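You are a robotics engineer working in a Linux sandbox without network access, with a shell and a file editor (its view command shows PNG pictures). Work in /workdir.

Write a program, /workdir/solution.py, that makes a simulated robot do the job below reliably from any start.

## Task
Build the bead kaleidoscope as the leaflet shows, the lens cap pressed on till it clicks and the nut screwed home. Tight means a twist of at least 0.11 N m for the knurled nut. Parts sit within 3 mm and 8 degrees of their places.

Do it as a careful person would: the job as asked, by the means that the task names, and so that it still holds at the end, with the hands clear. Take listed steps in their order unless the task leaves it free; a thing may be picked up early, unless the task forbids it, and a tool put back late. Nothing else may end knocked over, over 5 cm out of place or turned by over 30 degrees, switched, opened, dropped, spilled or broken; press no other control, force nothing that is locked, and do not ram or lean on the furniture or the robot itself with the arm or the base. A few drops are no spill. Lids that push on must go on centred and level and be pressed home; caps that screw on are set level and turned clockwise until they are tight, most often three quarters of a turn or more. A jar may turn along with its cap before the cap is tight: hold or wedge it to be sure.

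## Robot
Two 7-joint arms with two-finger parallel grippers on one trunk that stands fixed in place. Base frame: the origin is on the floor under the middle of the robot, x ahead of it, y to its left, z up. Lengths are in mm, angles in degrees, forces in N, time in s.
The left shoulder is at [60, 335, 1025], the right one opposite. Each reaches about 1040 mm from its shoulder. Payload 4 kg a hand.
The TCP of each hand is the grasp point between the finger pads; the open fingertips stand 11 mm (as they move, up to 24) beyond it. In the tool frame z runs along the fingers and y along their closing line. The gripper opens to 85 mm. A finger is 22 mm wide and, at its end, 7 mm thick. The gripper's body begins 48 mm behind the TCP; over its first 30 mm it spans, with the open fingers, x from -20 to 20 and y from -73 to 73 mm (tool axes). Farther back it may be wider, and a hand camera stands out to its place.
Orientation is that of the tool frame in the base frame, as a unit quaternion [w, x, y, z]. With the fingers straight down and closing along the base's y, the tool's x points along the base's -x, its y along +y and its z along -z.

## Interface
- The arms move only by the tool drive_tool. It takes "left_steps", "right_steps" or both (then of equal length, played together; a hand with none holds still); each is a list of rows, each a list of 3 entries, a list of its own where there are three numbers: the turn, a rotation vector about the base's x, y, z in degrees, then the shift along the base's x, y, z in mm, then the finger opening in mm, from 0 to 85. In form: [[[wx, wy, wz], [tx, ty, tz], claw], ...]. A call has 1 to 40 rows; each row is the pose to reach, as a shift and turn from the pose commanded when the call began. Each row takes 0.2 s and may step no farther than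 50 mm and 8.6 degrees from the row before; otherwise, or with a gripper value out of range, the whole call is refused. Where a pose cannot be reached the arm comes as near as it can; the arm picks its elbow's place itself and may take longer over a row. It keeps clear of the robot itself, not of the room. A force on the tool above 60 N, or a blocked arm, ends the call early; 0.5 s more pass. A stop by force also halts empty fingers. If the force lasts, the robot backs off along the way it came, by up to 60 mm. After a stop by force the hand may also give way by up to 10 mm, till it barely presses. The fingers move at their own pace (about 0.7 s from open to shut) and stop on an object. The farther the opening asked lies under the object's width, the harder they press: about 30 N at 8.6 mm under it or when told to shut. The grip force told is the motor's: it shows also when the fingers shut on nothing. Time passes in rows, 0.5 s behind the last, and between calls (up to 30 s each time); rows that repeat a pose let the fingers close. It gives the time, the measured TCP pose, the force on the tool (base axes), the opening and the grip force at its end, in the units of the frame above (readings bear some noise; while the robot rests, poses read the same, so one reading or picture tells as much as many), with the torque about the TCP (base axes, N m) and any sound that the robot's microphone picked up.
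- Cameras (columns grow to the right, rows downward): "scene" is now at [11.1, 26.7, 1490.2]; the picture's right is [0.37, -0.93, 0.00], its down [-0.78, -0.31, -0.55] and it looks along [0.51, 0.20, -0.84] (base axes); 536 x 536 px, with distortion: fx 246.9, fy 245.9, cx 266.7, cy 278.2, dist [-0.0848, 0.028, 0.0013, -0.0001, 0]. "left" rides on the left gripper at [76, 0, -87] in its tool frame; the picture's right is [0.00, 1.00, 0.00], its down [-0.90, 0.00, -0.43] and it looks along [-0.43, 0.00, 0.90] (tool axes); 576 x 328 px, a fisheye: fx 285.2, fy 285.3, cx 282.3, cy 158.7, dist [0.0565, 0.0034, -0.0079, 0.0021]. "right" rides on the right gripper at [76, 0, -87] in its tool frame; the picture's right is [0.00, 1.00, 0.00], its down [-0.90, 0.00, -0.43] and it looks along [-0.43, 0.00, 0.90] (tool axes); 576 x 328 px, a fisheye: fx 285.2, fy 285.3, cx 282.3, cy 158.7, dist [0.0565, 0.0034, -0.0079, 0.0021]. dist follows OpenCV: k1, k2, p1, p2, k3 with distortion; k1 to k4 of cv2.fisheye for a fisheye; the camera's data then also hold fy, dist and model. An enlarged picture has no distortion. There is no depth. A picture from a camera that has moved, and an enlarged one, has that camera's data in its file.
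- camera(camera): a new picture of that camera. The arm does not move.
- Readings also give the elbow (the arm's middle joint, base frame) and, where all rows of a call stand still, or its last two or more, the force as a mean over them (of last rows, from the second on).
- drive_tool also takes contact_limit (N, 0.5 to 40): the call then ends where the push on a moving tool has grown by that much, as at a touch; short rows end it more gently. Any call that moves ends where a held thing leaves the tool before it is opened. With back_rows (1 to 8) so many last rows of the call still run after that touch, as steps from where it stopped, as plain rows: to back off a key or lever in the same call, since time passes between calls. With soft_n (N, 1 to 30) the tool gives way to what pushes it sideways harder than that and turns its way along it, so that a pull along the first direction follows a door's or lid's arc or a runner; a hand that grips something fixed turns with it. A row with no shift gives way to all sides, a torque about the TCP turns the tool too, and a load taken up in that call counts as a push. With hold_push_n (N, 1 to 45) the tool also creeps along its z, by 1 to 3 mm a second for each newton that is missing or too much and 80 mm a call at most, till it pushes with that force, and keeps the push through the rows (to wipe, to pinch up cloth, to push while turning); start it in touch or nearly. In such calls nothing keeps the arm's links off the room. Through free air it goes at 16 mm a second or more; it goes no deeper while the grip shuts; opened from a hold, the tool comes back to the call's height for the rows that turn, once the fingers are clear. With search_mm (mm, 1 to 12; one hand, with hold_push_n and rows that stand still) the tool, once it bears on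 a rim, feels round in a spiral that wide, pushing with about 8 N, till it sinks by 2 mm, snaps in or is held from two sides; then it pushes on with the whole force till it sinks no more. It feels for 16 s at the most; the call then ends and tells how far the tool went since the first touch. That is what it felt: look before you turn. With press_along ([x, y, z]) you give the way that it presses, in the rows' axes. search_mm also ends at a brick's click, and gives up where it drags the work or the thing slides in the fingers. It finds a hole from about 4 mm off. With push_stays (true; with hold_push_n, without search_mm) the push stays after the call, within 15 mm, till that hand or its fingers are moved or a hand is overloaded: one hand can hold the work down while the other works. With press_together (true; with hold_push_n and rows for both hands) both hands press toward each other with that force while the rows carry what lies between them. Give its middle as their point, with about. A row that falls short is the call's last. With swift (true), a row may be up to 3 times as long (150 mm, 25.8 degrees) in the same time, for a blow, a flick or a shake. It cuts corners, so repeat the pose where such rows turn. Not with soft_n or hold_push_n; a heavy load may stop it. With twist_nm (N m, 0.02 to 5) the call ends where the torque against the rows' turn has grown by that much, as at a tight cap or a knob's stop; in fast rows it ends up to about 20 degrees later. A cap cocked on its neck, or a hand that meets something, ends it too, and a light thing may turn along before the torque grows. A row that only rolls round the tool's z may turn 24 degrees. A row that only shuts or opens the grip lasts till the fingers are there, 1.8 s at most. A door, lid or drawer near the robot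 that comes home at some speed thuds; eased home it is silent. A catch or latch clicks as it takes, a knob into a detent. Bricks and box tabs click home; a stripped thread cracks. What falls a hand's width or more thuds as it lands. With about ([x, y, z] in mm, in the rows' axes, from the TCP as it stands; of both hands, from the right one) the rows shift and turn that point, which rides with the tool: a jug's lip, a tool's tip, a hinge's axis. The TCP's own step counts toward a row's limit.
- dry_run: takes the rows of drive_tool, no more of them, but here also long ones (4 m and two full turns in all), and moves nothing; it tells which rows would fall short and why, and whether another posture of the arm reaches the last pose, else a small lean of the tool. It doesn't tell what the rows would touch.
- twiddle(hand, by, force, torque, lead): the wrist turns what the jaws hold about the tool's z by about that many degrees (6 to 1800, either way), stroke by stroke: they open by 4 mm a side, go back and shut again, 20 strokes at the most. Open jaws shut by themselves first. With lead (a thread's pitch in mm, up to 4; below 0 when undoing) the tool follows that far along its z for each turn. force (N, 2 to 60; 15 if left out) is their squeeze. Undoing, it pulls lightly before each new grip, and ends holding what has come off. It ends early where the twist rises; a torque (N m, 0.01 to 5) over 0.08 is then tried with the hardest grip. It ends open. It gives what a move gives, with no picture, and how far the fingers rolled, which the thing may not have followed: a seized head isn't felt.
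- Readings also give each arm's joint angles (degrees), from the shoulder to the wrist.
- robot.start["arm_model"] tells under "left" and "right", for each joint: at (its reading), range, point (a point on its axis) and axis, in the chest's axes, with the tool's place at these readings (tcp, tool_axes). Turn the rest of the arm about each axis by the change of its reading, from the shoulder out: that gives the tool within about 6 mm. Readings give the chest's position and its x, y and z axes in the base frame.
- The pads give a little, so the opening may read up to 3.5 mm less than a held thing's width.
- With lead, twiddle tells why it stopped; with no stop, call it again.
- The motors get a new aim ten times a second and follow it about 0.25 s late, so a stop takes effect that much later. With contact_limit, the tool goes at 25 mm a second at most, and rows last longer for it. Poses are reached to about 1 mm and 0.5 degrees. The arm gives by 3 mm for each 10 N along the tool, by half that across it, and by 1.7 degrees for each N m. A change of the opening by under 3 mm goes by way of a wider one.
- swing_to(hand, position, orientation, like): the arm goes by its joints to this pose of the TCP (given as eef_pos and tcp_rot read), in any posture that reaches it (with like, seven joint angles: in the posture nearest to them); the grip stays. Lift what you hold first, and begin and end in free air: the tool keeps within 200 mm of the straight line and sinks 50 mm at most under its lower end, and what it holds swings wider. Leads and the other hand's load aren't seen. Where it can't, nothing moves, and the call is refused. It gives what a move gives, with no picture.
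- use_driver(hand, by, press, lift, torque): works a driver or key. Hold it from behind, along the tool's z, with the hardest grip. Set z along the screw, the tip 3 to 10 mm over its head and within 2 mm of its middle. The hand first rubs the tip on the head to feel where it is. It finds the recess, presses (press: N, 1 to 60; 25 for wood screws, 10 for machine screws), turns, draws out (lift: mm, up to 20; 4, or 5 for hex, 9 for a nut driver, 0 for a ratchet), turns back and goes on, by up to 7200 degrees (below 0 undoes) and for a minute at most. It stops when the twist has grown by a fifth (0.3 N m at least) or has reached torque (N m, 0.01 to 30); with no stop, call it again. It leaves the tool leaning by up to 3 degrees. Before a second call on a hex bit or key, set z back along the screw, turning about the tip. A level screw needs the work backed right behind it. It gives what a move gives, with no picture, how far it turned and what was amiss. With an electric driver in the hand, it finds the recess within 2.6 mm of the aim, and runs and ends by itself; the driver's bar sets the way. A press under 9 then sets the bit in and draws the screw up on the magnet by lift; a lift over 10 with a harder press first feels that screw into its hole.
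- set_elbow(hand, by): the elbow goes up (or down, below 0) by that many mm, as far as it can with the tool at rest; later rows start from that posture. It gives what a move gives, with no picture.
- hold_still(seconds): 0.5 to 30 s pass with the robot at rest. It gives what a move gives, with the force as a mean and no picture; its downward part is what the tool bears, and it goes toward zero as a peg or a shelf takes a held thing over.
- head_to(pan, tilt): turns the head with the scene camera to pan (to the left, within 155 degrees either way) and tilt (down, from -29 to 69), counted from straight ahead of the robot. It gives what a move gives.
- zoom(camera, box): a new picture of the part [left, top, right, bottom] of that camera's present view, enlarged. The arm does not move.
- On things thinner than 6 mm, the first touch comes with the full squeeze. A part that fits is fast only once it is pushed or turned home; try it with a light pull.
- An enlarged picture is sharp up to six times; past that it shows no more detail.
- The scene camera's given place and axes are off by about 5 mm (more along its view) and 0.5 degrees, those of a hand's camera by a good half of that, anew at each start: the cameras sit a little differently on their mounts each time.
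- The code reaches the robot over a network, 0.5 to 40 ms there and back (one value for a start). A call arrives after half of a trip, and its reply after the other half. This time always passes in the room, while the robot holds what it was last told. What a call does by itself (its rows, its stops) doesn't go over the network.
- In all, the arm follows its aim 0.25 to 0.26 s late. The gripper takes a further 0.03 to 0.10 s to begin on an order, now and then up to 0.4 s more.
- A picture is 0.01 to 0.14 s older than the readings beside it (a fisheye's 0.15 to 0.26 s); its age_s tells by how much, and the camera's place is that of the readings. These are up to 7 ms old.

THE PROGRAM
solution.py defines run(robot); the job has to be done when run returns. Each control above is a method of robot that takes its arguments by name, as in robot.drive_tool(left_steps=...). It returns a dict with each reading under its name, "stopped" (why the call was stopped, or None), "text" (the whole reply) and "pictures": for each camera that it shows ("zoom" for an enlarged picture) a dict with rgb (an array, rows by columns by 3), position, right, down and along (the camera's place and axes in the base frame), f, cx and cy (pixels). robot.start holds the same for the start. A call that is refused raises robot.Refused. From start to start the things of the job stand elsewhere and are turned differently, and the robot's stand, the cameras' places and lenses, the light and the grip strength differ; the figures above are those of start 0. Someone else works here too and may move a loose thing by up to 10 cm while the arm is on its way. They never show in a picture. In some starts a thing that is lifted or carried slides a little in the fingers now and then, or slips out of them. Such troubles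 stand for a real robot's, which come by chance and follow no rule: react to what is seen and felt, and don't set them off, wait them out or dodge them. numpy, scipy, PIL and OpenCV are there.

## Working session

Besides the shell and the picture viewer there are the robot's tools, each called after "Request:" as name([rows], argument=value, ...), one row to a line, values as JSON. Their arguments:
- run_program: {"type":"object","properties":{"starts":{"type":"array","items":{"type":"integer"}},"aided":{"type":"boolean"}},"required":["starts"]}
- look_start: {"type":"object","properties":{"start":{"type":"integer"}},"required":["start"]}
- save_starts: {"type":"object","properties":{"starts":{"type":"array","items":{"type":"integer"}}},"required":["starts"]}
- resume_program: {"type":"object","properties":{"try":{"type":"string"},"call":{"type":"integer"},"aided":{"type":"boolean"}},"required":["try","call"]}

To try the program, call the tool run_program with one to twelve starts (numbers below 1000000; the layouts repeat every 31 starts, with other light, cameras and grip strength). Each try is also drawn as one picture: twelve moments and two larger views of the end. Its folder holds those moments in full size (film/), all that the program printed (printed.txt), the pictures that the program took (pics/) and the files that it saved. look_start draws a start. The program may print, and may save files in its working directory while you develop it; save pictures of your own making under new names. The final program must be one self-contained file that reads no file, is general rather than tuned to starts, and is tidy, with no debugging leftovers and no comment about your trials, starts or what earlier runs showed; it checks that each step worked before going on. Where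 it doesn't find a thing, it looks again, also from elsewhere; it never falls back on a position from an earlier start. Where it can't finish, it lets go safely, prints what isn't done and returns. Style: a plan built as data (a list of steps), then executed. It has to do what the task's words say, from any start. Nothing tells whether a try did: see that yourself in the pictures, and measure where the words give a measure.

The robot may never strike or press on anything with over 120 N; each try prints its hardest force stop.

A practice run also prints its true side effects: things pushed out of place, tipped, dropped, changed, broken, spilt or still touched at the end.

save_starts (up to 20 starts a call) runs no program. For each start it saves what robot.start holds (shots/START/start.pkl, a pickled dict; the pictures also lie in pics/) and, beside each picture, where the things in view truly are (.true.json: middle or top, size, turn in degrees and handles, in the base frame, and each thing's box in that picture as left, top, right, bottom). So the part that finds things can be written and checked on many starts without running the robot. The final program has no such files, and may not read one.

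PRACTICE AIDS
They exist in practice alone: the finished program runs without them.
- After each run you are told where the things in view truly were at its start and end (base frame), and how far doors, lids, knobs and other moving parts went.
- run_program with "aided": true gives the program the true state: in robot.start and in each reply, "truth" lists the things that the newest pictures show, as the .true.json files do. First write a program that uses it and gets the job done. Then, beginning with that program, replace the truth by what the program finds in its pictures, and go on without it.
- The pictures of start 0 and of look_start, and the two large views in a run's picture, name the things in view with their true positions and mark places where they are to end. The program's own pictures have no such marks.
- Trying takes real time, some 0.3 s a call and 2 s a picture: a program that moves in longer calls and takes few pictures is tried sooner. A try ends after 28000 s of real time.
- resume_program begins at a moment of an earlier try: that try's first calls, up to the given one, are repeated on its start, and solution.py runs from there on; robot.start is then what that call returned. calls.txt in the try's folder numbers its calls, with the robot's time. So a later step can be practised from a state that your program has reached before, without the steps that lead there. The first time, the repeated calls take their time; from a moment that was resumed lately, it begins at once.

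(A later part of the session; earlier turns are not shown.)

```bash
cd /workdir/dev; cat src/60_builder.py | head -420
```

```text
# ---------------------------------------------------------------- the work

HOLDER_POSTURE = [45, 65, 0, 90, 0, -40, 0]
HOLDER_PITCH = 68.0
SURVEYS = [[(-230, 0), (-75, -10), (80, -10), (215, 0)],          # places to look at, in the board's frame
           [(260, -100), (100, -120), (-60, -120), (-220, -120), (-370, -60)],
           [(-370, 90), (-170, 90), (0, 90), (170, 90), (350, 50)]]
PROBES = [0 * UP] + [0.9 * heading(yaw) for yaw in (0, 180, 60, 240, 120, 300)]
NUT_LEAD, NUT_STROKE = 1.0, 280.0
TWIST_AIMED_AT, TWIST_ENOUGH = 0.16, 0.135      # the second counts if the fingers keep slipping on the knurl


@dataclass
class Load:
    """A part in the fingers."""
    part: Part
    pose: Pose             # in the tool frame
    grasp: Grasp
    source: Pose           # the tool's pose when it took the part
    width: float


class Builder:
    """The left hand builds and looks; the right hand holds the tube against the nut's twist."""

    def __init__(self, robot):
        self.robot = robot
        self.hand, self.holder = Hand(robot, "left"), Hand(robot, "right")
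        self.eye = Eye(self.hand)
        self.bench, self.load, self.holder_rest = None, None, None
        self.twist, self.nut_axis, self.unsure = 0.0, None, False

    # ------------------------------------------------ getting about

    def lowest_point(self, tool):
        points = [tool(hand_bulk(round(self.hand.width)))]
        if self.load:
            points.append((tool * self.load.pose)(self.load.part.hull()))
        return np.vstack(points)[:, 2].min()

    def raised(self, tool):
        """The pose lifted, if need be, till hand and load pass over everything."""
        lack = self.bench.board.at[2] + CLEAR_HEIGHT - self.lowest_point(tool)
        return self.hand.within_reach(tool.shifted(max(lack, 0) * UP))

    def rise(self):
        top = self.raised(self.hand.aim)
        if top.at[2] > self.hand.aim.at[2] + 8:
            self.hand.go(top)

    def travel(self, goal):
        """Up, then across to a pose that is high enough, turning the wrist by way of straight ahead."""
        hand = self.hand
        self.rise()
        twists = [wrap(tool_yaw(pose) - hand.azimuth(pose.at)) for pose in (hand.aim, goal)]
        if abs(twists[1] - twists[0]) > 120:
            hand.go(hand.within_reach(hand.aim.turned(-twists[0], hand.aim.at)))
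        hand.go(goal)

    def over(self, point, height, behind):
        """The tool's pose with its camera looking straight down from above and behind a point."""
        ahead = self.hand.azimuth(point)
        yaw = ahead + np.clip(wrap(self.bench.board.yaw + 90 - ahead), -35, 35)
        axes = tool_frame(yaw, 25.5)
        return self.hand.within_reach(Pose(point + height * UP - behind * heading(yaw) - axes @ MOUNT.at, axes))

    # ------------------------------------------------ looking

    def look_down(self, tool, points, margin):
        """Go to a high pose with an empty hand and take a picture that holds these points."""
        hand = self.hand
        self.rise()
        hand.opening = 85.0
        self.travel(self.raised(tool))
        if abs(hand.joints[2]) > 55:
            hand.swing_elbow_up(hand.aim)
        return self.eye.zoom(points, margin)

    def overlook(self, point, half=175, behind=60):
        """A picture from high above of the desk round a point."""
        tool = self.over(point, 420, behind)
        return self.look_down(tool, point + half * np.array([heading(tool_yaw(tool) + a) for a in range(0, 360, 90)]), 0)

    def look_at_tube(self, behind):
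        """A picture from above the tube, in which the axle stands out against the felt."""
        tube = self.bench.places[TUBE]
        return self.look_down(self.over(tube([-behind, 0, 0]), 320, 0),
                              tube((FOOT + rings((38, 135), x=AXLE_OFFSET)).points), 10)

    def note(self, views, wanted):
        """Update the places of the loose parts and of the wanted thing. True if that was seen."""
        bench = self.bench
        return wanted in bench.note(views, bench.loose() + postures(wanted) + [RING] * (RING not in bench.places))

    def find(self, part):
        """Look where the part was last seen, then everywhere else. Returns the way it rests."""
        bench = self.bench
        behind = 0 if part is TUBE and BLUE_WHEEL not in bench.fitted else 60
        for _ in range(3):
            last = bench.places.get(bench.posture(part))
            if last and self.note([self.overlook(last.at, 140, behind)], part):
                return bench.posture(part)
            bench.forget(part)
            if not any(self.note([self.overlook(bench.board([*spot, 0]))], part)
                       for survey in SURVEYS for spot in survey):
                break
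        bench.dismissed.clear()
        raise Trouble(f"the {part.name} is nowhere to be seen")

    def locate_tube(self):
        """The tube's exact pose, wherever it has got to."""
        bench = self.bench
        for _ in range(2):
            if TUBE in bench.places:
                view = self.look_at_tube(45 if CAP in bench.fitted else 10)
                seen = bench.sight_tube(view, bench.places[TUBE].at, 45)
                if seen:
                    bench.places[TUBE] = seen[1]
                    return seen[1]
            self.find(TUBE)
        raise Trouble("the tube cannot be made out")

    def look_closely(self, part):
        """Measure the part from just above it. True if it rests the way it was thought to."""
        bench, guess = self.bench, self.bench.places[part]
        match, posture, pose = bench.measure_part(self.eye.zoom(guess(part.hull()), 22), part)
        if match < 0.52:
            bench.dismissed.append((part, guess.at))
            raise Trouble(f"the {part.name} is not where it was seen")
        bench.place(posture, pose)
        return posture is part and abs(wrap(pose.yaw - guess.yaw, part.period or 1)) < 20

    # ------------------------------------------------ taking and putting down

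    def fetch(self, part):
        """Take the part upright, in a grip that suits the work; stand it up or move it first if need be."""
        for _ in range(8):
            if not self.take(self.find(part)):
                self.make_room(self.bench.posture(part))
            elif serves_the_work(self.load.part, self.load.grasp.grip) and (self.hand.pose * self.load.pose).tilt < 2:
                return
            else:
                self.put_down()
        raise Trouble(f"the {part.name} cannot be taken upright")

    def make_room(self, part):
        """Move away a neighbour that keeps the hand from a part."""
        bench, places = self.bench, self.bench.places
        others = sorted((other for other in places if other not in (part, RING)),
                        key=lambda other: flat(places[other].at - places[part].at) - other.radius - other.height / 2)
        for count, other in enumerate(others, 1):
            if choose_grasp(bench.without(others[:count]), self.hand, part):
                if other is TUBE:
                    return self.slide_tube()
                if self.take(other):
                    return self.put_down()
        raise Trouble(f"there is no room to take hold of the {part.name}")

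    def take(self, part):
        """Grip the part as it rests and lift it a little. False if there is no room for the hand."""
        hand, bench = self.hand, self.bench
        for _ in range(3):
            part = bench.posture(part)
            grasp = choose_grasp(bench, hand, part)
            if grasp is None:
                return False
            tool = grasp.tool(part, bench.places[part])
            standoff = (part.height - grasp.grip.low + 14) * UP
            hand.opening = grasp.opening
            self.travel(self.raised(tool))
            hand.go(hand.within_reach(tool.shifted(standoff)), contact_limit=6)
            if self.look_closely(part):
                self.grip(part, grasp, standoff - 6 * UP)
                return True
        raise Trouble(f"it is not clear how the {part.name} lies")

    def grip(self, part, grasp, standoff):
        hand, pose = self.hand, self.bench.places[part]
        tool = grasp.tool(part, pose)
        hand.go(tool.shifted(standoff))
        if hand.feel(tool.at - hand.aim.at, 3, 4):
            if hand.pose.at[2] > tool.at[2] + 4:
                raise Trouble(f"the fingers met something on their way down to the {part.name}")
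            hand.move(hand.aim.shifted(0.5 * UP))
        hand.set_fingers(part.width - 10)
        if abs(hand.width - part.width) > 4.5:
            raise Trouble(f"the fingers did not close on the {part.name}")
        in_tool = hand.pose.inverse() * pose
        in_tool.at[1] = (tool.inverse() * pose).at[1]
        self.load = Load(part, in_tool, grasp, hand.aim, hand.width)
        self.bench.forget(part)
        hand.go(hand.aim.shifted(10 * UP), step=6)
        self.check_load()

    def holds_load(self):
        return self.load is not None and abs(self.hand.width - self.load.width) < 4.5

    def check_load(self):
        if not self.holds_load():
            raise Trouble(f"the {self.load.part.name} slipped from the fingers")

    def release(self):
        self.hand.set_fingers(self.hand.width + 12)
        self.load = None

    def low_route(self, goal):
        """Poses that carry the load to goal as low as is safe, or None."""
        hand, load = self.hand, self.load
        if not hand.reaches(goal) or crowding(self.bench.gaps(goal(hand_bulk(load.grasp.opening)))) > 8:
            return None
        bulk = np.vstack([hand_bulk(round(hand.width))[::3], load.pose(load.part.hull())])
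        base = max(goal.at[2], hand.aim.at[2] - 10)
        for lift in (12, 30, 95, CLEAR_HEIGHT):
            ends = [Pose(np.append(pose.at[:2], base + lift), pose.axes) for pose in (hand.aim, goal)]
            way = between(*ends, np.linspace(0, 1, 14))
            if hand.reaches(*way) and all(self.lowest_point(pose) > self.bench.board.at[2] + 5
                                          and self.bench.gaps(pose(bulk)).min() > 5 for pose in way):
                return ends
        return None

    def resting_poses(self, spot):
        """Poses of the tool that set the load on a spot, turned the way it is best worked on."""
        hand, part, grip = self.hand, self.load.part, self.load.grasp.grip
        start, ahead = hand.aim * self.load.pose, hand.azimuth(spot)
        if grip.turn:
            frames = [tool_frame(ahead + aside, grip.pitch + grip.turn) for aside in (0, 25, -25, 50, -50)]
            tools = [Pose(spot - axes @ self.load.pose(part.height / 2 * UP), axes) for axes in frames]
            return [tool.shifted((spot[2] - self.lowest_point(tool)) * UP) for tool in tools]
        twist = 0
        if part is TUBE or part.period == 360:
            twist = tool_yaw(hand.aim) - start.yaw + (self.axle_yaw(spot) - ahead) * (part is TUBE)
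            twist = np.clip(wrap(twist), grip.pitch - YAW_PLAY, YAW_PLAY - grip.pitch)
        return [hand.aim.turned(ahead + twist + aside - tool_yaw(hand.aim), start.at).shifted(spot - start.at)
                for aside in (0, 25, -25)]

    def easy_to_take_again(self, goal):
        """Would the load, put down so, leave room for the grip that it needs next?"""
        part, bench = self.load.part, self.bench.without([])
        if part is TUBE or self.load.grasp.grip.turn:
            return True
        bench.place(part, self.footprint(goal * self.load.pose))
        grasp = choose_grasp(bench, self.hand, part)
        return grasp is not None and (grasp.grip.turn or serves_the_work(part, grasp.grip))

    def way_down(self):
        """(goal, route) to a free place for the load; failing that, back to where it came from."""
        hand, load = self.hand, self.load
        part = postures(load.part)[0] if load.grasp.grip.turn else load.part
        distance = EASY_REACH + (45 if load.grasp.grip.turn else -45 if part in FALLEN_PARTS else 0)
        spots = free_spots(self.bench, hand, part, (hand.aim * load.pose).at, distance)
        options = [(rank + 30 * choice, goal) for rank, spot in enumerate(spots[:300:2])
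                   for choice, goal in enumerate(self.resting_poses(spot))]
        for _, goal in sorted(options, key=lambda option: option[0]):
            route = self.low_route(goal)
            if route and self.easy_to_take_again(goal):
                return goal, route
        return load.source, [self.raised(hand.aim), self.raised(load.source)]

    def put_down(self):
        """Set the load on a free place. A fallen part is turned on the way, or brought nearer for that."""
        hand, load = self.hand, self.load
        goal, route = self.way_down()
        hand.go(route[0], step=25)
        hand.go(route[1], step=25)
        hand.go(goal.shifted(10 * UP), step=25)
        hand.feel(-30 * UP, 1.2)
        self.bench.place(load.part, self.footprint(hand.pose * load.pose))
        self.release()
        if load.grasp.grip.turn:
            hand.move(hand.aim.shifted(-60 * hand.aim.axes[:, 2]), step=10)

    def footprint(self, pose):
        return standing([*pose.at[:2], self.bench.level(pose.at)], pose.yaw)

    def slide_tube(self):
        """With the right hand, draw the tube in a straight line to where there is more room."""
        bench, start = self.bench, self.locate_tube()

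        def room(share, spot):
            return bench.without([TUBE]).gaps(start(FOOT.points) + share * (spot - start.at)).min()

        for spot in free_spots(bench, self.hand, TUBE, start.at):
            if flat(spot - start.at) > 30 and all(room(share, spot) > min(room(0, spot), 3) - 0.5
                                                  for share in np.linspace(0, 1, 16)):
                self.hold_tube()
                self.holder.go(self.holder.aim.shifted(spot - start.at), step=12)
                self.let_go_of_tube()
                bench.place(TUBE, standing(spot, start.yaw))
                return self.locate_tube()
        raise Trouble("there is no free place for the tube")

    def axle_yaw(self, at):
        return (self.hand.azimuth(at) + self.holder.azimuth(at)) / 2

    # ------------------------------------------------ putting a part on the tube

    def facing(self, tube):
        """The tool's yaw for work on the tube: toward the axle, as far as the wrist allows."""
        ahead = self.hand.azimuth(tube.at)
        return ahead + np.clip(wrap(tube.yaw - ahead), -90, 90)

    def hover_pose(self):
        """The load above the axle's height, drawn back so that the camera sees past it to its seat."""
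        hand, load, tube = self.hand, self.load, self.bench.places[TUBE]
        yaw = self.facing(tube)
        back = max(1.8 * load.part.radius, 24 if load.part.seat[0] else 38) + max(load.grasp.grip.pitch - 36, 0) / 3
        axes = turn([0, 0, yaw - tool_yaw(hand.aim)]) @ hand.aim.axes
        underside = tube([load.part.seat[0], 0, AXLE_HEIGHT + 18]) - back * heading(yaw)
        return Pose(underside - axes @ load.pose.at, axes)

    def measure_load(self, view):
        """Where the load sits now; it may have slid down in the fingers."""
        part, guess, options = self.load.part, self.hand.pose * self.load.pose, []
        for slid in np.arange(0, 11, 1.5):
            pose = nudge(view, part.outline, guess.shifted(-slid * UP), 3.2)
            pose = fit([view], part.outline, pose, part.freedom, (0.3, 0.15))
            match = view.match(part.outline.placed(pose), 0.2)
            options.append((match - 0.012 * slid - 0.03 * flat(pose.at - guess.at), pose))
        score, pose = max(options, key=lambda option: option[0])
        if score < 0.25:
            raise Trouble(f"the {part.name} lies askew in the fingers")
        self.load.pose = self.hand.pose.inverse() * pose
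        view.hide(pose(part.hull()))

    def measure_seat(self, view):
        """The foot of the axis that the load goes onto."""
        guess, seat = self.bench.places[TUBE], self.load.part.seat[0]
        outline = self.bench.axle_outline(view, guess) if seat else TUBE.outline
        tube = fit([view], outline, nudge(view, outline, guess, 5.6), "xy", (0.3, 0.15))
        if view.match(outline.placed(tube), 0.3) < 0.4:
            raise Trouble("the tube is not where it was seen")
        self.bench.places[TUBE] = tube
        return tube([seat, 0, 0])

    def line_up(self):
        """Measure load and seat in one picture. Returns the foot of the seat's axis."""
        self.travel(self.hover_pose())
        self.check_load()
        part, tube = self.load.part, self.bench.places[TUBE]
        load = (self.hand.pose * self.load.pose)(rings((min(part.radius, 20) + 4, part.height)).points)
        seat = rings((14, AXLE_HEIGHT), (14, BOSS_HEIGHT), x=AXLE_OFFSET) if part.seat[0] else rings((24, MOUTH_HEIGHT))
        view = self.eye.zoom(np.vstack([load, tube(seat.points)]))
        self.measure_load(view)
        return self.measure_seat(view)

    def load_height(self, foot):
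        return (self.hand.pose * self.load.pose).at[2] - foot[2]

    def lower(self, foot, entrance, deep_enough):
        """Bring the load over its seat and down till it rests. True if it got that deep."""
        hand, load = self.hand, self.load
        above = hand.pose.shifted(foot - (hand.pose * load.pose).at)
        hand.go(above.shifted((AXLE_HEIGHT + 16) * UP), step=20)
        hand.move(above.shifted((entrance + 10) * UP), contact_limit=3)
        for aside in PROBES:
            hand.steer(above.shifted(aside + (max(self.load_height(foot), entrance) + 2.5) * UP))
            for push in (3,) if load.part is CAP else (3, 7):
                hand.feel((load.part.seat[2] - 8 - self.load_height(foot)) * UP, 1.6, push)
                self.check_load()
                if self.load_height(foot) < deep_enough:
                    return True
        slid = self.load_height(foot) - entrance
        if 2 < slid < 12:            # it rests on the entrance, which tells its true height
            load.pose = hand.pose.inverse() * (hand.pose * load.pose).shifted(-slid * UP)
        return False

    def mount(self, entrance, deep_enough):
        """The load's height is known only roughly, so each further try asks for a little less."""
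        for allowance in (0, 1, 2):
            if self.lower(self.line_up(), entrance, deep_enough + allowance):
                return
        raise Trouble(f"the {self.load.part.name} does not go into place")

    # ------------------------------------------------ the steps

    def survey(self, _):
        board = find_board(View(self.robot.start["pictures"]["scene"]))
        for pan in (0, 45, -45):
            if board is None:
                self.robot.head_to(pan=pan, tilt=50)
                board = find_board(View(self.robot.camera(camera="scene")["pictures"]["scene"]))
        if board is None:
            raise Trouble("the bead board is nowhere to be seen")
        self.bench = bench = Bench(board)
        side = self.holder.azimuth(board.at) - 25
        self.holder_rest = Pose(self.holder.shoulder + 620 * heading(side), tool_frame(side, HOLDER_PITCH))
        self.holder.swing(self.holder_rest, HOLDER_POSTURE)
        self.hand.swing_elbow_up(self.over(board([*SURVEYS[0][0], 0]), 420, 60))
        views = [self.overlook(board([*spot, 0])) for spot in SURVEYS[0]]
        bench.board = fit(views, FELT_EDGE, board, "xyzc", (8, 4, 2, 1, 0.5))
        self.note(views, TUBE)
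        for part in (TUBE, *bench.loose()):
            if not bench.posture(part):
                self.find(part)

    def stand_tube(self, part):
        self.locate_tube()
        if not self.tube_stands_well(part):
            if self.take(part):
                self.put_down()
            else:
                self.make_room(part)
            self.locate_tube()

    def check_tube(self):
        """After a mishap the tube may stand elsewhere: find it, and draw it back if it is out of easy reach."""
        if self.unsure:
            tube = self.locate_tube()
            if flat(tube.at - self.hand.shoulder) > EASY_REACH + 70:
                self.slide_tube()
            self.unsure = False

    def slide_on(self, part):
        self.check_tube()
        self.fetch(part)
        self.hand.sounds = ""
        entrance = AXLE_HEIGHT if part.seat[0] else MOUTH_HEIGHT
        self.mount(entrance, entrance - (3.5 if part is CAP else 15))
        self.release()
```

```bash
cd /workdir/dev; sed -n 420,620p src/60_builder.py; cat spy.py
```

```text
    def press_home(self, part):
        """Press on the cap's rim with both fingertips."""
        hand, tube = self.hand, self.bench.places[TUBE]
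        above = Grasp(Grip(36, part.height + 10, 0), self.facing(tube), 0).tool(part, tube * standing(part.seat))
        hand.opening = 28.0
        self.travel(self.raised(above))
        hand.go(above, contact_limit=5)
        hand.feel(-25 * UP, 0.7, 22)
        hand.go(above)

    def start_nut(self, part):
        """Set the nut on the axle, turn it back, then on by one stroke, and try it with a light pull."""
        hand = self.hand
        self.check_tube()
        self.fetch(part)
        self.line_up()
        self.hold_tube()
        self.mount(AXLE_HEIGHT, AXLE_HEIGHT - 3.2)
        axis = (hand.aim * self.load.pose).at
        hand.roll(wrap(tool_yaw(hand.aim) - hand.azimuth(axis)) - NUT_STROKE / 2, axis, 8)
        hand.roll(NUT_STROKE, axis, 8, NUT_LEAD, twist_nm=0.08)
        if not hand.feel(5 * UP, 0.5):
            raise Trouble("the nut has not caught its thread")
        self.release()
        self.bench.fitted.append(part)
        self.nut_axis = axis

    def hold_tube(self):
        holder, tube = self.holder, self.bench.places[TUBE]
        axes = tool_frame(holder.azimuth(tube.at), HOLDER_PITCH)
        grip = Pose(tube([0, 0, 48]) - 8 * axes[:, 2], axes)
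        holder.opening = 62.0
        holder.go(holder.within_reach(grip.shifted(-150 * axes[:, 2] + 60 * UP)))
        holder.go(grip.shifted(-70 * axes[:, 2]))
        holder.go(grip, contact_limit=5)
        holder.set_fingers(TUBE.width - 14)
        if abs(holder.width - TUBE.width) > 4:
            raise Trouble("the right hand did not get hold of the tube")

    def let_go_of_tube(self):
        holder = self.holder
        if np.linalg.norm(holder.pose.at - self.holder_rest.at) > 20:
            holder.set_fingers(62)
            holder.move(holder.aim.shifted(-70 * holder.aim.axes[:, 2]), step=20)
            holder.move(holder.within_reach(holder.aim.shifted(-80 * holder.aim.axes[:, 2] + 60 * UP)))
            holder.move(self.holder_rest)

    def screw_home(self, part):
        """Spin the nut down the thread, stroke by stroke, till it is tight."""
        hand, stalls = self.hand, 0
        if self.nut_axis is None:
            self.nut_axis = self.locate_tube()(part.seat)
            self.hold_tube()
        ahead = hand.azimuth(self.nut_axis)
        grip = Pose(np.append(self.nut_axis[:2], self.bench.places[TUBE].at[2] + part.seat[2] + fingertip(part.width)),
                    tool_frame(ahead - NUT_STROKE / 2, 0))
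        hand.opening = part.width + 14
        if angle_between(hand.aim, grip) > 30:
            self.travel(self.raised(grip))
        for _ in range(14):
            hand.go(grip.turned(tool_yaw(hand.aim) - tool_yaw(grip), grip.at), contact_limit=5)
            hand.roll(wrap(tool_yaw(hand.aim) - ahead) - NUT_STROKE / 2, grip.at, 23)
            hand.set_fingers(part.width - 10)
            if abs(hand.width - part.width) > 4:
                raise Trouble("the fingers did not close on the nut")
            hand.roll(NUT_STROKE, grip.at, 23, NUT_LEAD, twist_nm=0.08)
            if hand.stopped:
                stalls += 1
                self.tighten()
            hand.set_fingers(part.width + 14)
            if self.twist > (TWIST_AIMED_AT if stalls < 4 else TWIST_ENOUGH):
                return self.let_go_of_tube()
        raise Trouble("the nut turns without getting tight")

    def tighten(self):
        """Turn on by small steps and note the highest twist."""
        hand = self.hand
        for _ in range(10):
            hand.roll(2.5, hand.aim.at, 1.5)
            twists = []
            for _ in range(3):
                hand.drive([hand.aim])
                twists.append(hand.torque[2])
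            self.twist = max(self.twist, np.mean(twists))
            if self.twist > TWIST_AIMED_AT:
                return

    def clear_hands(self, _):
        self.let_go_of_tube()
        self.travel(self.over(self.bench.places[TUBE].at, 420, 150))

    # ------------------------------------------------ the checks

    def all_found(self, _):
        return self.bench is not None and all(map(self.bench.posture, (TUBE, *self.bench.loose())))

    def tube_stands_well(self, _):
        tube = self.bench.places.get(TUBE)
        if tube is None or abs(wrap(tube.yaw - self.axle_yaw(tube.at))) > 35:
            return False
        best = free_spots(self.bench, self.hand, TUBE, tube.at)[0]
        return spot_cost(self.bench, self.hand, TUBE, tube.at) < spot_cost(self.bench, self.hand, TUBE, best) + 3

    def is_seated(self, part):
        """Look at the tube from above: is the part on it, at its height?"""
        bench = self.bench
        if bench.posture(part):
            return False
        if TUBE not in bench.places:
            self.find(TUBE)
        before = list(bench.fitted)
        for behind in (45, 75):
            view = self.look_at_tube(behind)
            bench.fitted = before + [part] * (part not in before)
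            seen = bench.sight_tube(view, bench.places[TUBE].at, 45)
            if seen and bench.shows_at_seat(view, part, seen[1]):
                bench.places[TUBE] = seen[1]
                return True
            bench.fitted = before
        return False

    def has_clicked(self, _):
        return "snap" in self.hand.sounds or "click" in self.hand.sounds

    def is_started(self, part):
        return part in self.bench.fitted

    def is_tight(self, part):
        return self.twist > TWIST_ENOUGH and self.is_seated(part)

    def hands_are_clear(self, _):
        return all(flat(hand.pose.at - self.bench.places[TUBE].at) > 100 for hand in (self.hand, self.holder))

    def recover(self):
        """After a mishap: both hands let go safely and draw back."""
        if self.bench is None:
            return
        self.nut_axis, self.unsure = None, True
        if self.holder_rest:
            self.let_go_of_tube()
        if self.holds_load():
            self.rise()
            self.put_down()
        self.release()
        self.rise()


# ---------------------------------------------------------------- the plan

@dataclass
class Step:
    title: str
    do: object
    check: object
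    part: Part = None
    tries: int = 5


PLAN = [
    Step("find the board and the parts", Builder.survey, Builder.all_found, tries=2),
    Step("stand the tube within easy reach", Builder.stand_tube, Builder.tube_stands_well, TUBE),
    Step("slide the mirror prism into the tube", Builder.slide_on, Builder.is_seated, PRISM),
    Step("set the lens cap on the tube", Builder.slide_on, Builder.is_seated, CAP),
    Step("press the lens cap on till it clicks", Builder.press_home, Builder.has_clicked, CAP, tries=3),
    Step("put the spacer collar on the axle", Builder.slide_on, Builder.is_seated, COLLAR),
    Step("put the blue wheel on the axle", Builder.slide_on, Builder.is_seated, BLUE_WHEEL),
    Step("put the red wheel on the axle", Builder.slide_on, Builder.is_seated, RED_WHEEL),
    Step("start the knurled nut on its thread", Builder.start_nut, Builder.is_started, NUT),
    Step("screw the knurled nut home", Builder.screw_home, Builder.is_tight, NUT, tries=3),
    Step("take both hands away", Builder.clear_hands, Builder.hands_are_clear),
]


def carry_out(builder, step):
    """Try a step till its check holds. True if it does."""
    mishaps = (Trouble, builder.robot.Refused)
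    for _ in range(step.tries):
        try:
            try:
                step.do(builder, step.part)
            except mishaps as mishap:
                print(f"{step.title}: {mishap}")
                builder.recover()
            if step.check(builder, step.part):
                return True
        except mishaps as mishap:
            print(f"{step.title}: {mishap}")
    return False


def run(robot):
    builder = Builder(robot)
    for number, step in enumerate(PLAN):
        if not carry_out(builder, step):
            print("Not done:", "; ".join(left.title for left in PLAN[number:]))
            return
        print("Done:", step.title)


# ======== dev only
import pickle, time, sys, builtins
np.set_printoptions(precision=1, suppress=True, linewidth=200)
WALL = [2700]; TRUTH = {}; SAID = []
NAMES = {TUBE: 'kaleidoscope tube', PRISM: 'mirror prism', CAP: 'lens cap', COLLAR: 'spacer collar', BLUE_WHEEL: 'blue bead wheel', RED_WHEEL: 'red bead wheel', NUT: 'knurled nut'}
_log = open('trace.txt', 'w'); _t0 = time.time(); SPY = []
def log(*a):
    builtins.print('%3d %4.0f %4.0f' % (SPY[0].n, SPY[0].t, time.time() - _t0), ' '.join(map(str, a)).replace('array', '').replace('np.float64', '').replace("'", '').replace('Grasp(grip=Grip', ''), file=_log, flush=True)
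def print(*a):
    log('##', *a)
    if not str(a[0]).startswith((' ', 'Done')):
        builtins.print(SPY[0].n, *[str(x)[:150] for x in a]); SAID.append(a[0])
        if SAID.count(a[0]) >= 3 or sum('nowhere' in s for s in SAID) > 1: raise Enough
def key(p): return p.name + ('#%d' % postures(p).index(p) if p in FALLEN_PARTS else '')
def tru(part):
    t = TRUTH.get(NAMES.get(postures(part)[0]))
    if not t: return None
    at = np.array([*t['centre'][:2], t['foot_top_z'][0]], float)
    if part is PRISM: at -= 3.3 * heading(t['yaw'])
    if part is TUBE: at -= 1.85 * heading(t['yaw'])
    return at, t['yaw'], t['tilt']
class Spy:
    def __init__(s, r):
        s.r = r; s.start = r.start; s.Refused = r.Refused; s.n = 0; s.t = 0; s.take(r.start); SPY.append(s)
    def take(s, r):
        for t in r.get('truth', []): TRUTH[t['name']] = dict(t, seen=s.n)
        s.t = r.get('t', s.t)
    def __getattr__(s, name):
        def f(**kw):
            if time.time() - _t0 > WALL[0]: raise Enough
            r = getattr(s.r, name)(**kw); s.n += 1; s.take(r)
            if name not in ('zoom', 'camera'):
                h = 'right' if 'right_steps' in kw or kw.get('hand') == 'right' else 'left'
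                log(' .', h[0], len(kw.get(h + '_steps', [])), *[(k[:5], v) for k, v in kw.items() if k in ('contact_limit', 'twist_nm')], r[h + '_eef_pos'], 'F', r[h + '_contact_force'], 'Tz', r[h + '_wrist_torque'][2],
                    'w', r[h + '_gripper_width'], r[h + '_grasp_force'], 'j', np.round(r[h + '_joint angles']).astype(int), (r['stopped'] or '')[8:60], r.get('heard', ''))
            return r
        return f
_zoom = Eye.zoom
_count = [0]
def zoom(self, *a, **k):
    v = _zoom(self, *a, **k)
    by = sys._getframe(1).f_code.co_name
    if by == 'look_down': by = sys._getframe(2).f_code.co_name
    lens = {k: x for k, x in v.lens.items() if k != 'rgb'}
    B = BUILDER[0]; st = None
    if B.bench: st = dict(board=(B.bench.board.at, B.bench.board.axes), fitted=[p.name for p in B.bench.fitted], places={key(p): (x.at, x.axes) for p, x in B.bench.places.items()},
                          load=B.load and (key(B.load.part), B.load.pose.at, B.load.pose.axes))
    pickle.dump(dict(lens=lens, png=cv2.imencode('.png', v.lens['rgb'])[1], at=v.pose.at, axes=v.pose.axes, tcp=(self.hand.pose.at, self.hand.pose.axes),
                     width=self.hand.width, truth=dict(TRUTH), call=self.hand.robot.n, state=st, by=by), open('view%03d.pkl' % _count[0], 'wb'))
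    log('view', _count[0], by)
    _count[0] += 1
    return v
Eye.zoom = zoom
def after(cls, name, say):
    f = getattr(cls, name)
    def g(self, *a, **k):
        before = self.load and self.load.pose.at.copy() if cls is Builder else None
        r = f(self, *a, **k); say(self, a, r, before); return r
    setattr(cls, name, g)
def err(part, pose):
    t = tru(part)
    return (pose.at, round(pose.yaw)) + ((('err', pose.at - t[0], round(wrap(pose.yaw - t[1], 120 if part is PRISM else 360)) if part in (TUBE, PRISM) else '', 'tilt', t[2]),) if t else ())
after(Bench, 'note', lambda s, a, r, b: log('noted', *[(key(s.posture(p)), s.places[s.posture(p)].at.round().astype(int)) for p in r]))
after(Builder, 'locate_tube', lambda s, a, r, b: log('TUBE', *err(TUBE, r)))
after(Builder, 'look_closely', lambda s, a, r, b: log('close', r, key(s.bench.posture(a[0])), *err(a[0], s.bench.places[s.bench.posture(a[0])])))
after(Builder, 'take', lambda s, a, r, b: log('TOOK', key(s.load.part), 'p%d l%d t%d y%d' % (s.load.grasp.grip.pitch, s.load.grasp.grip.low, s.load.grasp.grip.turn, wrap(s.load.grasp.yaw)), s.load.pose.at, 'w', s.hand.width) if r else log('NO ROOM', a[0].name))
after(Builder, 'put_down', lambda s, a, r, b: log('PUT', s.hand.pose.at))
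after(Builder, 'find', lambda s, a, r, b: log('found', key(r), *err(r, s.bench.places[r])))
after(Builder, 'measure_load', lambda s, a, r, b: log('load', s.load.pose.at, 'moved', s.load.pose.at - b, *err(s.load.part, s.hand.pose * s.load.pose)))
after(Builder, 'measure_seat', lambda s, a, r, b: log('seat', r, 'match %.2f' % a[0].match((s.bench.axle_outline(a[0], s.bench.places[TUBE]) if s.load.part.seat[0] else TUBE.outline).placed(s.bench.places[TUBE]), .3), *err(TUBE, s.bench.places[TUBE])))
after(Builder, 'lower', lambda s, a, r, b: log('lowered', r, 'height %.1f' % s.load_height(a[0]), tru(s.load.part), tru(TUBE)))
after(Builder, 'is_seated', lambda s, a, r, b: log('SEATED', a[0].name, r, *err(TUBE, s.bench.places[TUBE]), tru(a[0])))
after(Builder, 'tighten', lambda s, a, r, b: log('twist', s.twist))
for st in PLAN:
    st.do, st.check = getattr(Builder, st.do.__name__), getattr(Builder, st.check.__name__)
BUILDER = []
_init = Builder.__init__
def init(self, robot): BUILDER.append(self); _init(self, robot)
Builder.__init__ = init
_run = run
class Enough(BaseException): pass
def run(robot):
    try: _run(Spy(robot))
    except Enough: builtins.print('ABORTED')
    builtins.print('twist %.2f wall %.0f' % (BUILDER[0].twist, time.time() - _t0))
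```

```bash
cd /workdir/dev; cat src/35_parts.py src/38_bench.py
```

```text
# ---------------------------------------------------------------- the parts

AXLE_OFFSET, AXLE_HEIGHT = 28.6, 157.0
MOUTH_HEIGHT, BOSS_HEIGHT = 99.0, 97.0
PRISM_LENGTH = 78.0


def triangle(radius, height):
    return polygon([radius * heading(yaw) + height * UP for yaw in (0, 120, 240)])


def colour_between(view, pose, inner, outer, height):
    """Mean colour of what shows of a level annulus."""
    points = pose(rings(*((r, height) for r in np.linspace(inner, outer, 6))).points)
    return np.average(view.colours(points), axis=0, weights=view.shows(points) + 1e-6)


def is_brass(colour):
    return blueness(colour) < -0.05 and colour[1] > 0.6 * colour[0] or colour.min() > 200      # or white with glare


def plain_grey(view, pose):
    colours = view.colours(pose(rings((2, PRISM_LENGTH), (4, PRISM_LENGTH)).points))
    return abs(blueness(colours.mean(axis=0))) < 0.22 and colours.std(axis=0).mean() < 30


def white_in_brass(view, pose):
    lens, rim = colour_between(view, pose, 0, 11, 12), colour_between(view, pose, 15, 19, 12)
    return is_brass(rim) and lens[2] > min(rim[2] + 15, 200)


def white_with_hole(view, pose):
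    face, hole = colour_between(view, pose, 4.6, 5.6, 14), colour_between(view, pose, 0, 2, 14)
    return abs(blueness(face)) < 0.16 and hole.sum() < 0.9 * face.sum()


def blue_beads(view, pose):
    red, green, blue = colour_between(view, pose, 18, 33, 6)
    return red < 0.9 * min(green, blue)


def red_beads(view, pose):
    red, green, _ = colour_between(view, pose, 18, 33, 6)
    return red > 1.25 * green


def brass_with_hole(view, pose):
    face, hole = colour_between(view, pose, 6, 11, 15), colour_between(view, pose, 0, 2, 15)
    return is_brass(face) and hole.sum() < 0.9 * face.sum()


def dark_inside(view, pose):
    return colour_between(view, pose, 0, 12, 16)[0] < colour_between(view, pose, 17, 21, 16)[0]


def dark_bands(view, pose):
    dark, bright = (view.colours(pose([[way * x, y, 13] for way in (1, -1) for x in xs for y in (-4, 4)]))
                    for xs in ((18, 21, 24), (0, 8, 33)))
    return dark.mean() < 0.9 * bright.mean() and abs(blueness(dark.mean(axis=0))) < 0.2


def white_side(view, pose):
    side = colour_between(view, pose, 0, 4, 12)
    return abs(blueness(side)) < 0.16 and side[2] > colour_between(view, pose, 13, 16, 3)[2]


def brass_side(radius):
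    def looks(view, pose):
        strip = view.colours(pose([[1, radius * np.cos(a), radius * (1 + np.sin(a))] for a in np.linspace(0.7, 2.44, 12)]))
        return blueness(strip.mean(axis=0)) < -0.18 and all(map(is_brass, strip[::3]))
    return looks


def brass_middle(view, pose):
    return is_brass(colour_between(view, pose, 6, 9, 16))


def brass_rim(view, pose):
    return is_brass(colour_between(view, pose, 18, 20, 12))


@dataclass(frozen=True)
class Grip:
    pitch: float           # the tool's lean
    low: float             # the fingertips' height over the part's underside
    cost: float
    turn: float = 0.0      # how much further the tool leans before it puts a fallen part down
    along: float = 0.0     # how far from its middle a lying part is gripped


def leaning_grips(*lows):
    """Best is the lean at which the camera looks straight down on the held part."""
    return tuple(Grip(pitch, low, cost + 2 * rank) for rank, low in enumerate(lows)
                 for pitch, cost in ((36, 0), (25, 1), (10, 2.5), (48, 3)))


@dataclass(eq=False)
class Part:
    name: str
    columns: tuple         # its bulk as upright cylinders: (x, radius, top)
    face: Outline          # edges in one level plane: what is searched for
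    outline: Outline       # all edges seen from above: what is measured by
    looks: object = None   # tells by colour whether an outline found is this part
    width: float = 0.0     # between the fingers
    grips: tuple = ()
    seat: tuple = (0, 0, 0)    # its place in the tube's frame, whose x points at the axle
    period: float = 0.0    # the turn after which it looks the same again; 0 if it is round
    enough: float = 0.66   # the share of its face that must show in a picture

    @property
    def radius(self):
        return max(abs(x) + radius for x, radius, _ in self.columns)

    @property
    def height(self):
        return max(top for _, _, top in self.columns)

    @property
    def yaws(self):
        return np.arange(0, max(self.period, 1), 6)

    @property
    def freedom(self):
        return "xyc" if self.period else "xy"

    def hull(self):
        return np.vstack([rings((radius + 1, 0), (radius + 1, top), x=x, count=16).points
                          for x, radius, top in self.columns])


WHEEL = dict(columns=((0, 38, 5), (0, 9, 17)), face=rings((38, 5), (36, 5)),
             outline=rings((38, 5), (36, 5), (9, 17), (4.25, 17), (3.3, 16.1)), width=18, grips=leaning_grips(8))
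TUBE = Part("tube", ((0, 31, 6), (0, 17.2, MOUTH_HEIGHT), (AXLE_OFFSET, 6, BOSS_HEIGHT), (AXLE_OFFSET, 3, AXLE_HEIGHT)),
            rings((17.2, 99), (14.4, 99)), rings((17.2, 99), (15.2, 99), (14.05, 97.8)), width=34.4,
            grips=(Grip(15, 84, 0), Grip(28, 82, 0.5), Grip(4, 84, 2), Grip(60, 55, 4)))
PRISM = Part("mirror prism", ((0, 13.2, PRISM_LENGTH),), triangle(12.9, PRISM_LENGTH),
             triangle(13.15, PRISM_LENGTH - 0.3) + triangle(12.4, PRISM_LENGTH), plain_grey,
             19.8, leaning_grips(60), (0, 0, 20), 120)
CAP = Part("lens cap", ((0, 20.5, 12),), rings((20.4, 12), (13.3, 12)),
           rings((20.5, 11), (19.6, 12), (13.8, 12), (13.1, 11.3)), white_in_brass,
           41, leaning_grips(2, 5.5), (0, 0, 91))
COLLAR = Part("spacer collar", ((0, 6.5, 14),), rings((6.5, 14), (3.5, 14)),
              rings((6.5, 14), (4.1, 14), (3.3, 13.2), (3.3, 0.8)), white_with_hole,
              13, leaning_grips(2, 6), (AXLE_OFFSET, 0, 97.5))
BLUE_WHEEL = Part("blue wheel", looks=blue_beads, seat=(AXLE_OFFSET, 0, 112), **WHEEL)
RED_WHEEL = Part("red wheel", looks=red_beads, seat=(AXLE_OFFSET, 0, 129), **WHEEL)
NUT = Part("knurled nut", ((0, 13.2, 15),), rings((12.8, 15), (3.5, 15)),
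           rings((12.95, 14.2), (12.15, 15), (4.28, 15), (3.35, 14.1)), brass_with_hole,
           26, (Grip(0, 2, -8), Grip(0, 6, -6)) + leaning_grips(2, 6), (AXLE_OFFSET, 0, 146))
RING = Part("wooden ring", ((0, 23, 16),), rings((23, 16), (15.5, 16)), rings((23, 16), (15.5, 16)), dark_inside)
LOOSE_PARTS = (BLUE_WHEEL, RED_WHEEL, CAP, NUT, PRISM, COLLAR)
FOOT = rings((31, 3))


def fallen(part, columns, outline, looks, width, period, righting, enough=0.66):
    """A part on its side (x toward its top) or upside down. If the righting grip
    is out of reach, it is first carried as it lies to a better place."""
    carrying = tuple(Grip(pitch, righting.low + higher, 15 + pitch / 10 + higher + abs(along) / 10, along=along)
                     for pitch in (0, 18, 34) for higher in (0, 4) for along in (0, 20, -20)[:len(columns)])
    return Part(part.name, columns, outline, outline, looks, width, (righting, *carrying), period=period, enough=enough)


BANDS = lines(*(([x, y, 0], [x, 0, 19.8]) for x in (-27, -15, 15, 27) for y in (-11.4, 11.4)),
              *(([x, y, 0], [x + 12, y, 0]) for x in (-27, 15) for y in (-11.4, 11.4)))
KNURL_EDGE = rings((12.95, 5.8))
LEANING_NUT = (NUT.outline + KNURL_EDGE.where(KNURL_EDGE.points[:, 0] < 0)
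               + lines(*([[0, y, 5], [0, y, 15]] for y in (13, -13)))).placed(Pose(np.array([-5.1, 0, 4.4]), turn([0, 43, 0])))
FALLEN_PARTS = (
    fallen(PRISM, tuple((x, 11.5, 20) for x in range(-28, 29, 14)), BANDS, dark_bands, 20, 180, Grip(-18, 0.5, 0, 90)),
    fallen(COLLAR, ((0, 7.5, 13),), lying_cylinder(6.5, 6.5, (-7, 7), (-7, 7)), white_side, 13, 180, Grip(0, 1.5, 0, 70)),
    fallen(NUT, ((0, 13.2, 26),), lying_cylinder(12.9, 13, (-2.5, 7.5), (-2.5, 7.5))
           + lying_cylinder(7, 13, (-7.5, -2.5), (-7.5,)), brass_side(13), 26, 360, Grip(0, 7, 0, 72), 0.52),
    fallen(NUT, NUT.columns, rings((12.95, 9.2), (12.15, 10), (7, 15), (4.28, 15), (3.35, 14.1)),
           brass_with_hole, 26, 0, Grip(-18, 2, 0, 90), 0.55),
    fallen(NUT, ((0, 14, 24),), LEANING_NUT, brass_middle, 26, 360, Grip(0, 5, 0, 43, 3), 0.55),
    fallen(CAP, ((0, 20.5, 41),), lying_cylinder(20.5, 20.5, (-6, 6), (-6, 6)), brass_side(20.5), 41, 180,
           Grip(0, 14, 0, 70), 0.58),
    fallen(CAP, CAP.columns, rings((20.5, 11.5), (18.6, 12), (17.5, 11)), brass_rim, 41, 0, Grip(-18, 2, 0, 90)),
    *(fallen(wheel, ((0, 38, 17),), rings((38, 17), (36, 17)), wheel.looks, 76, 0, Grip(-28, 8, 0, 103))
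      for wheel in (BLUE_WHEEL, RED_WHEEL)))


def postures(part):
    """All the ways in which this part may rest, upright first."""
    return [other for other in (TUBE, *LOOSE_PARTS, RING, *FALLEN_PARTS) if other.name == part.name]
# ---------------------------------------------------------------- what is known of the desk

class Bench:
    """The board, where each thing stands, and which parts are on the tube."""

    def __init__(self, board):
        self.board, self.places, self.fitted, self.dismissed = board, {}, [TUBE], []

    def loose(self):
        return [part for part in LOOSE_PARTS if part not in self.fitted]

    def posture(self, part):
        """The way the part rests on the desk; None if its place is not known."""
        return next((posture for posture in postures(part) if posture in self.places), None)

    def forget(self, part):
        self.places.pop(self.posture(part), None)

    def place(self, posture, pose):
        self.forget(posture)
        self.places[posture] = pose

    def beyond_felt(self, points):
        return (np.abs(self.board.inverse()(points)[..., :2]) - FELT_HALF).max(axis=-1)

    def touches_rim(self, part, pose):
        return np.abs(self.beyond_felt(pose(part.hull())) - RIM_WIDTH / 2).min() < 3

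    def level(self, at):
        """The height of the felt or the desk at this place."""
        return self.board.at[2] - (FELT_OVER_DESK if self.beyond_felt(at) > RIM_WIDTH else 0)

    def tube_columns(self):
        return [(x + part.seat[0], radius, top + part.seat[2])
                for part in self.fitted for x, radius, top in part.columns]

    def columns(self):
        """Everything that stands on the desk, as rows of x, y, top and radius."""
        return np.array([[*pose([x, 0, top]), radius] for part, pose in self.places.items()
                         for x, radius, top in (self.tube_columns() if part is TUBE else part.columns)]).reshape(-1, 4)

    def gaps(self, points):
        """How far these points keep from each thing, from the board's rim and from the leaflet behind it."""
        columns = self.columns()
        aside = flat(points[:, None, :2] - columns[:, :2]) - columns[:, 3]
        things = np.maximum(aside, points[:, 2:] - columns[:, 2]).min(axis=0)
        _, across, up = self.board.inverse()(points).T
        rim = np.maximum(np.abs(self.beyond_felt(points) - RIM_WIDTH / 2) - RIM_WIDTH / 2, up - RIM_HEIGHT)
        hindmost = (self.board.inverse()(columns[:, :3])[:, 1] + columns[:, 3]).max(initial=0)
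        leaflet = np.where(up < 275, max(FELT_HALF[1], hindmost) + 25 + 0.25 * up - across, np.inf)
        return np.array([*things, rim.min(), leaflet.min()])

    def set_on_surface(self, view, part, pose, lift=0.0):
        """The pose moved along the line of sight till the part stands on what is under it."""
        up = (part.face.points[:, 2].mean() + lift) * UP
        return Pose(view.onto_level(pose.at + up, self.level(pose.at) + up[2]) - up, pose.axes)

    def sight_part(self, view, part, middle, half):
        """(match, pose) of the best sighting of a loose part in one posture, or None."""
        found = []
        for pose in view.search(part.face, part.yaws, middle, half, 4):
            pose = self.set_on_surface(view, part, pose)
            if part.looks(view, pose) and not self.ruled_out(part, pose):
                pose = fit([view], part.face, pose, part.freedom, (0.6,))
                found.append((view.match(part.face.placed(pose), 0.5), pose))
        return max((seen for seen in found if seen[0] > part.enough), key=lambda seen: seen[0], default=None)

    def measure_part(self, view, part):
        """(match, posture, pose) that best explains a close view of a part whose place is roughly known."""
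        guess, options = self.places[part], []
        starts = [(0.08, part, nudge(view, part.outline, guess, 6))]
        for posture in postures(part) if part is not TUBE else ():
            starts += [(0.05 * (posture is part), posture, self.set_on_surface(view, posture, pose))
                       for pose in view.search(posture.face, posture.yaws, guess.at, 12, 2)]
        for credit, posture, pose in starts:
            pose = fit([view], posture.outline, pose, posture.freedom)
            options.append((view.match(posture.outline.placed(pose), 0.3) + credit, posture, pose))
            if self.touches_rim(posture, pose) and options[-1][0] < 0.7:
                askew = fit([view], posture.outline, pose, posture.freedom + "zab", (1.0, 0.6, 0.3))
                if askew.tilt < 20 and np.linalg.norm(askew.at - pose.at) < 10:
                    options.append((view.match(posture.outline.placed(askew), 0.3) + credit - 0.15, posture, askew))
        return max(options, key=lambda option: option[0])

    def ruled_out(self, part, pose):
        return any(other is part and flat(at - pose.at) < 6 for other, at in self.dismissed)

    def unhidden(self, view, pose, outline):
        """What the tube and the parts on it leave in sight of an outline in the tube's frame."""
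        camera, points = pose.inverse()(view.pose.at), outline.points
        keep = np.ones(len(points), bool)
        for x, radius, top in self.tube_columns():
            under = top - points[:, 2]
            crossing = points + (camera - points) * (under / (camera[2] - points[:, 2]))[:, None]
            keep &= (under < 3.5) | (flat(crossing - [x, 0, 0]) > radius - 0.3)
        return outline.where(keep)

    def axle_outline(self, view, pose):
        """What shows of the axle and of the topmost part on it, in the tube's frame."""
        outline, bottom = rings((6, BOSS_HEIGHT), x=AXLE_OFFSET, count=40), BOSS_HEIGHT
        for part in self.fitted:
            if part.seat[0]:
                outline, bottom = part.face.placed(standing(part.seat)), part.seat[2] + part.height
        if bottom < AXLE_HEIGHT:
            outline += rings((1.9, AXLE_HEIGHT), (2.8, AXLE_HEIGHT - 1), x=AXLE_OFFSET, count=24)
            outline += flanks(pose.inverse()(view.pose.at), AXLE_OFFSET, 2.9, bottom, AXLE_HEIGHT - 1)
        return self.unhidden(view, pose, outline)

    def tube_outline(self, view, pose):
        """What shows of the tube and the parts on it, in the tube's frame."""
        outline = FOOT + (CAP.outline.placed(standing(CAP.seat)) if CAP in self.fitted else TUBE.outline)
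        if NUT in self.fitted:
            outline += RED_WHEEL.face.placed(standing(RED_WHEEL.seat))
        return self.unhidden(view, pose, outline) + self.axle_outline(view, pose)

    def tube_match(self, view, pose):
        return view.match(self.tube_outline(view, pose).placed(pose), 0.5)

    def sight_tube(self, view, middle, half):
        """(match, pose) of the tube with what is on it, or None: first its widest top, then its turn."""
        top = [part for part in self.fitted if part not in (PRISM, COLLAR, NUT)][-1]
        seat, known, found = standing(top.seat), self.places.get(TUBE), []

        def support(there):
            usual = known is not None and flat(there.at - known.at) < 8 and abs(wrap(there.yaw - known.yaw)) < 12
            return around.evidence(self.tube_outline(view, there).placed(there), 1.0) * (1.5 if usual else 1)

        for pose in view.search(top.face.placed(standing(top.seat[2] * UP)), (0,), middle, half, 4):
            pose = self.set_on_surface(view, top, pose, top.seat[2]).shifted(top.seat[2] * UP)
            pose = fit([view], top.face, pose, "xy", (0.6,))
            if view.match(top.face.placed(pose), 0.5) > 0.55:
                body = rings((top.radius + 2 if top.seat[0] else 23, top.face.points[0, 2]))
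                around = view.without(pose((body if top.seat[0] else body + rings((33, 3 - top.seat[2]))).points))
                pose = max((standing(pose.at, yaw) * seat.inverse() for yaw in range(0, 360, 3)), key=support)
                pose = fit([view], self.tube_outline(view, pose), pose, "xyc", (0.6, 0.3))
                if top.seat[0] or view.match(FOOT.placed(pose), 0.9) > 0.5:
                    found.append((self.tube_match(view, pose), pose))
        return max((seen for seen in found if seen[0] > 0.5), key=lambda seen: seen[0], default=None)

    def shows_at_seat(self, view, part, tube):
        enough = 0.33 if part is COLLAR else 0.55      # the axle hides much of the collar
        return any(view.match(part.face.placed(pose), 0.5) > enough and (part is NUT or part.looks(view, pose))
                   for pose in view.search(part.face, part.yaws, tube(part.seat), 3, 1))

    def mask(self, view, part):
        """Keep a known thing from being taken for another one in this view."""
        for x, radius, top in self.tube_columns() if part is TUBE else part.columns:
            depth = 5 if radius > 35 else top
            view.hide(self.places[part](rings((radius + 1, top), (radius, top - depth), x=x, count=24).points))

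    def note(self, views, parts):
        """Take from these views where these things stand. Returns those that were seen."""
        seen = []
        for part in (TUBE, *LOOSE_PARTS, RING, *FALLEN_PARTS):
            upright, sightings = postures(part)[0], []
            for view in views if part in parts and upright not in seen else ():
                middle = view.onto_level(view.pose([0, 0, 100]), self.board.at[2])
                half = 0.6 * view.pixel_size(middle) * view.rgb.shape[0]
                sightings.append(self.sight_tube(view, middle, half) if part is TUBE
                                 else self.sight_part(view, part, middle, half))
            if any(sightings):
                self.place(part, max(filter(None, sightings), key=lambda sighting: sighting[0])[1])
                seen.append(upright)
            if any(sightings) or part in (TUBE, RING) and part in self.places:
                for view in views:
                    self.mask(view, part)
        return seen

    def without(self, parts):
        """The same bench with these parts taken away."""
        other = copy(self)
        other.places = {part: pose for part, pose in self.places.items() if part not in parts}
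        return other
```

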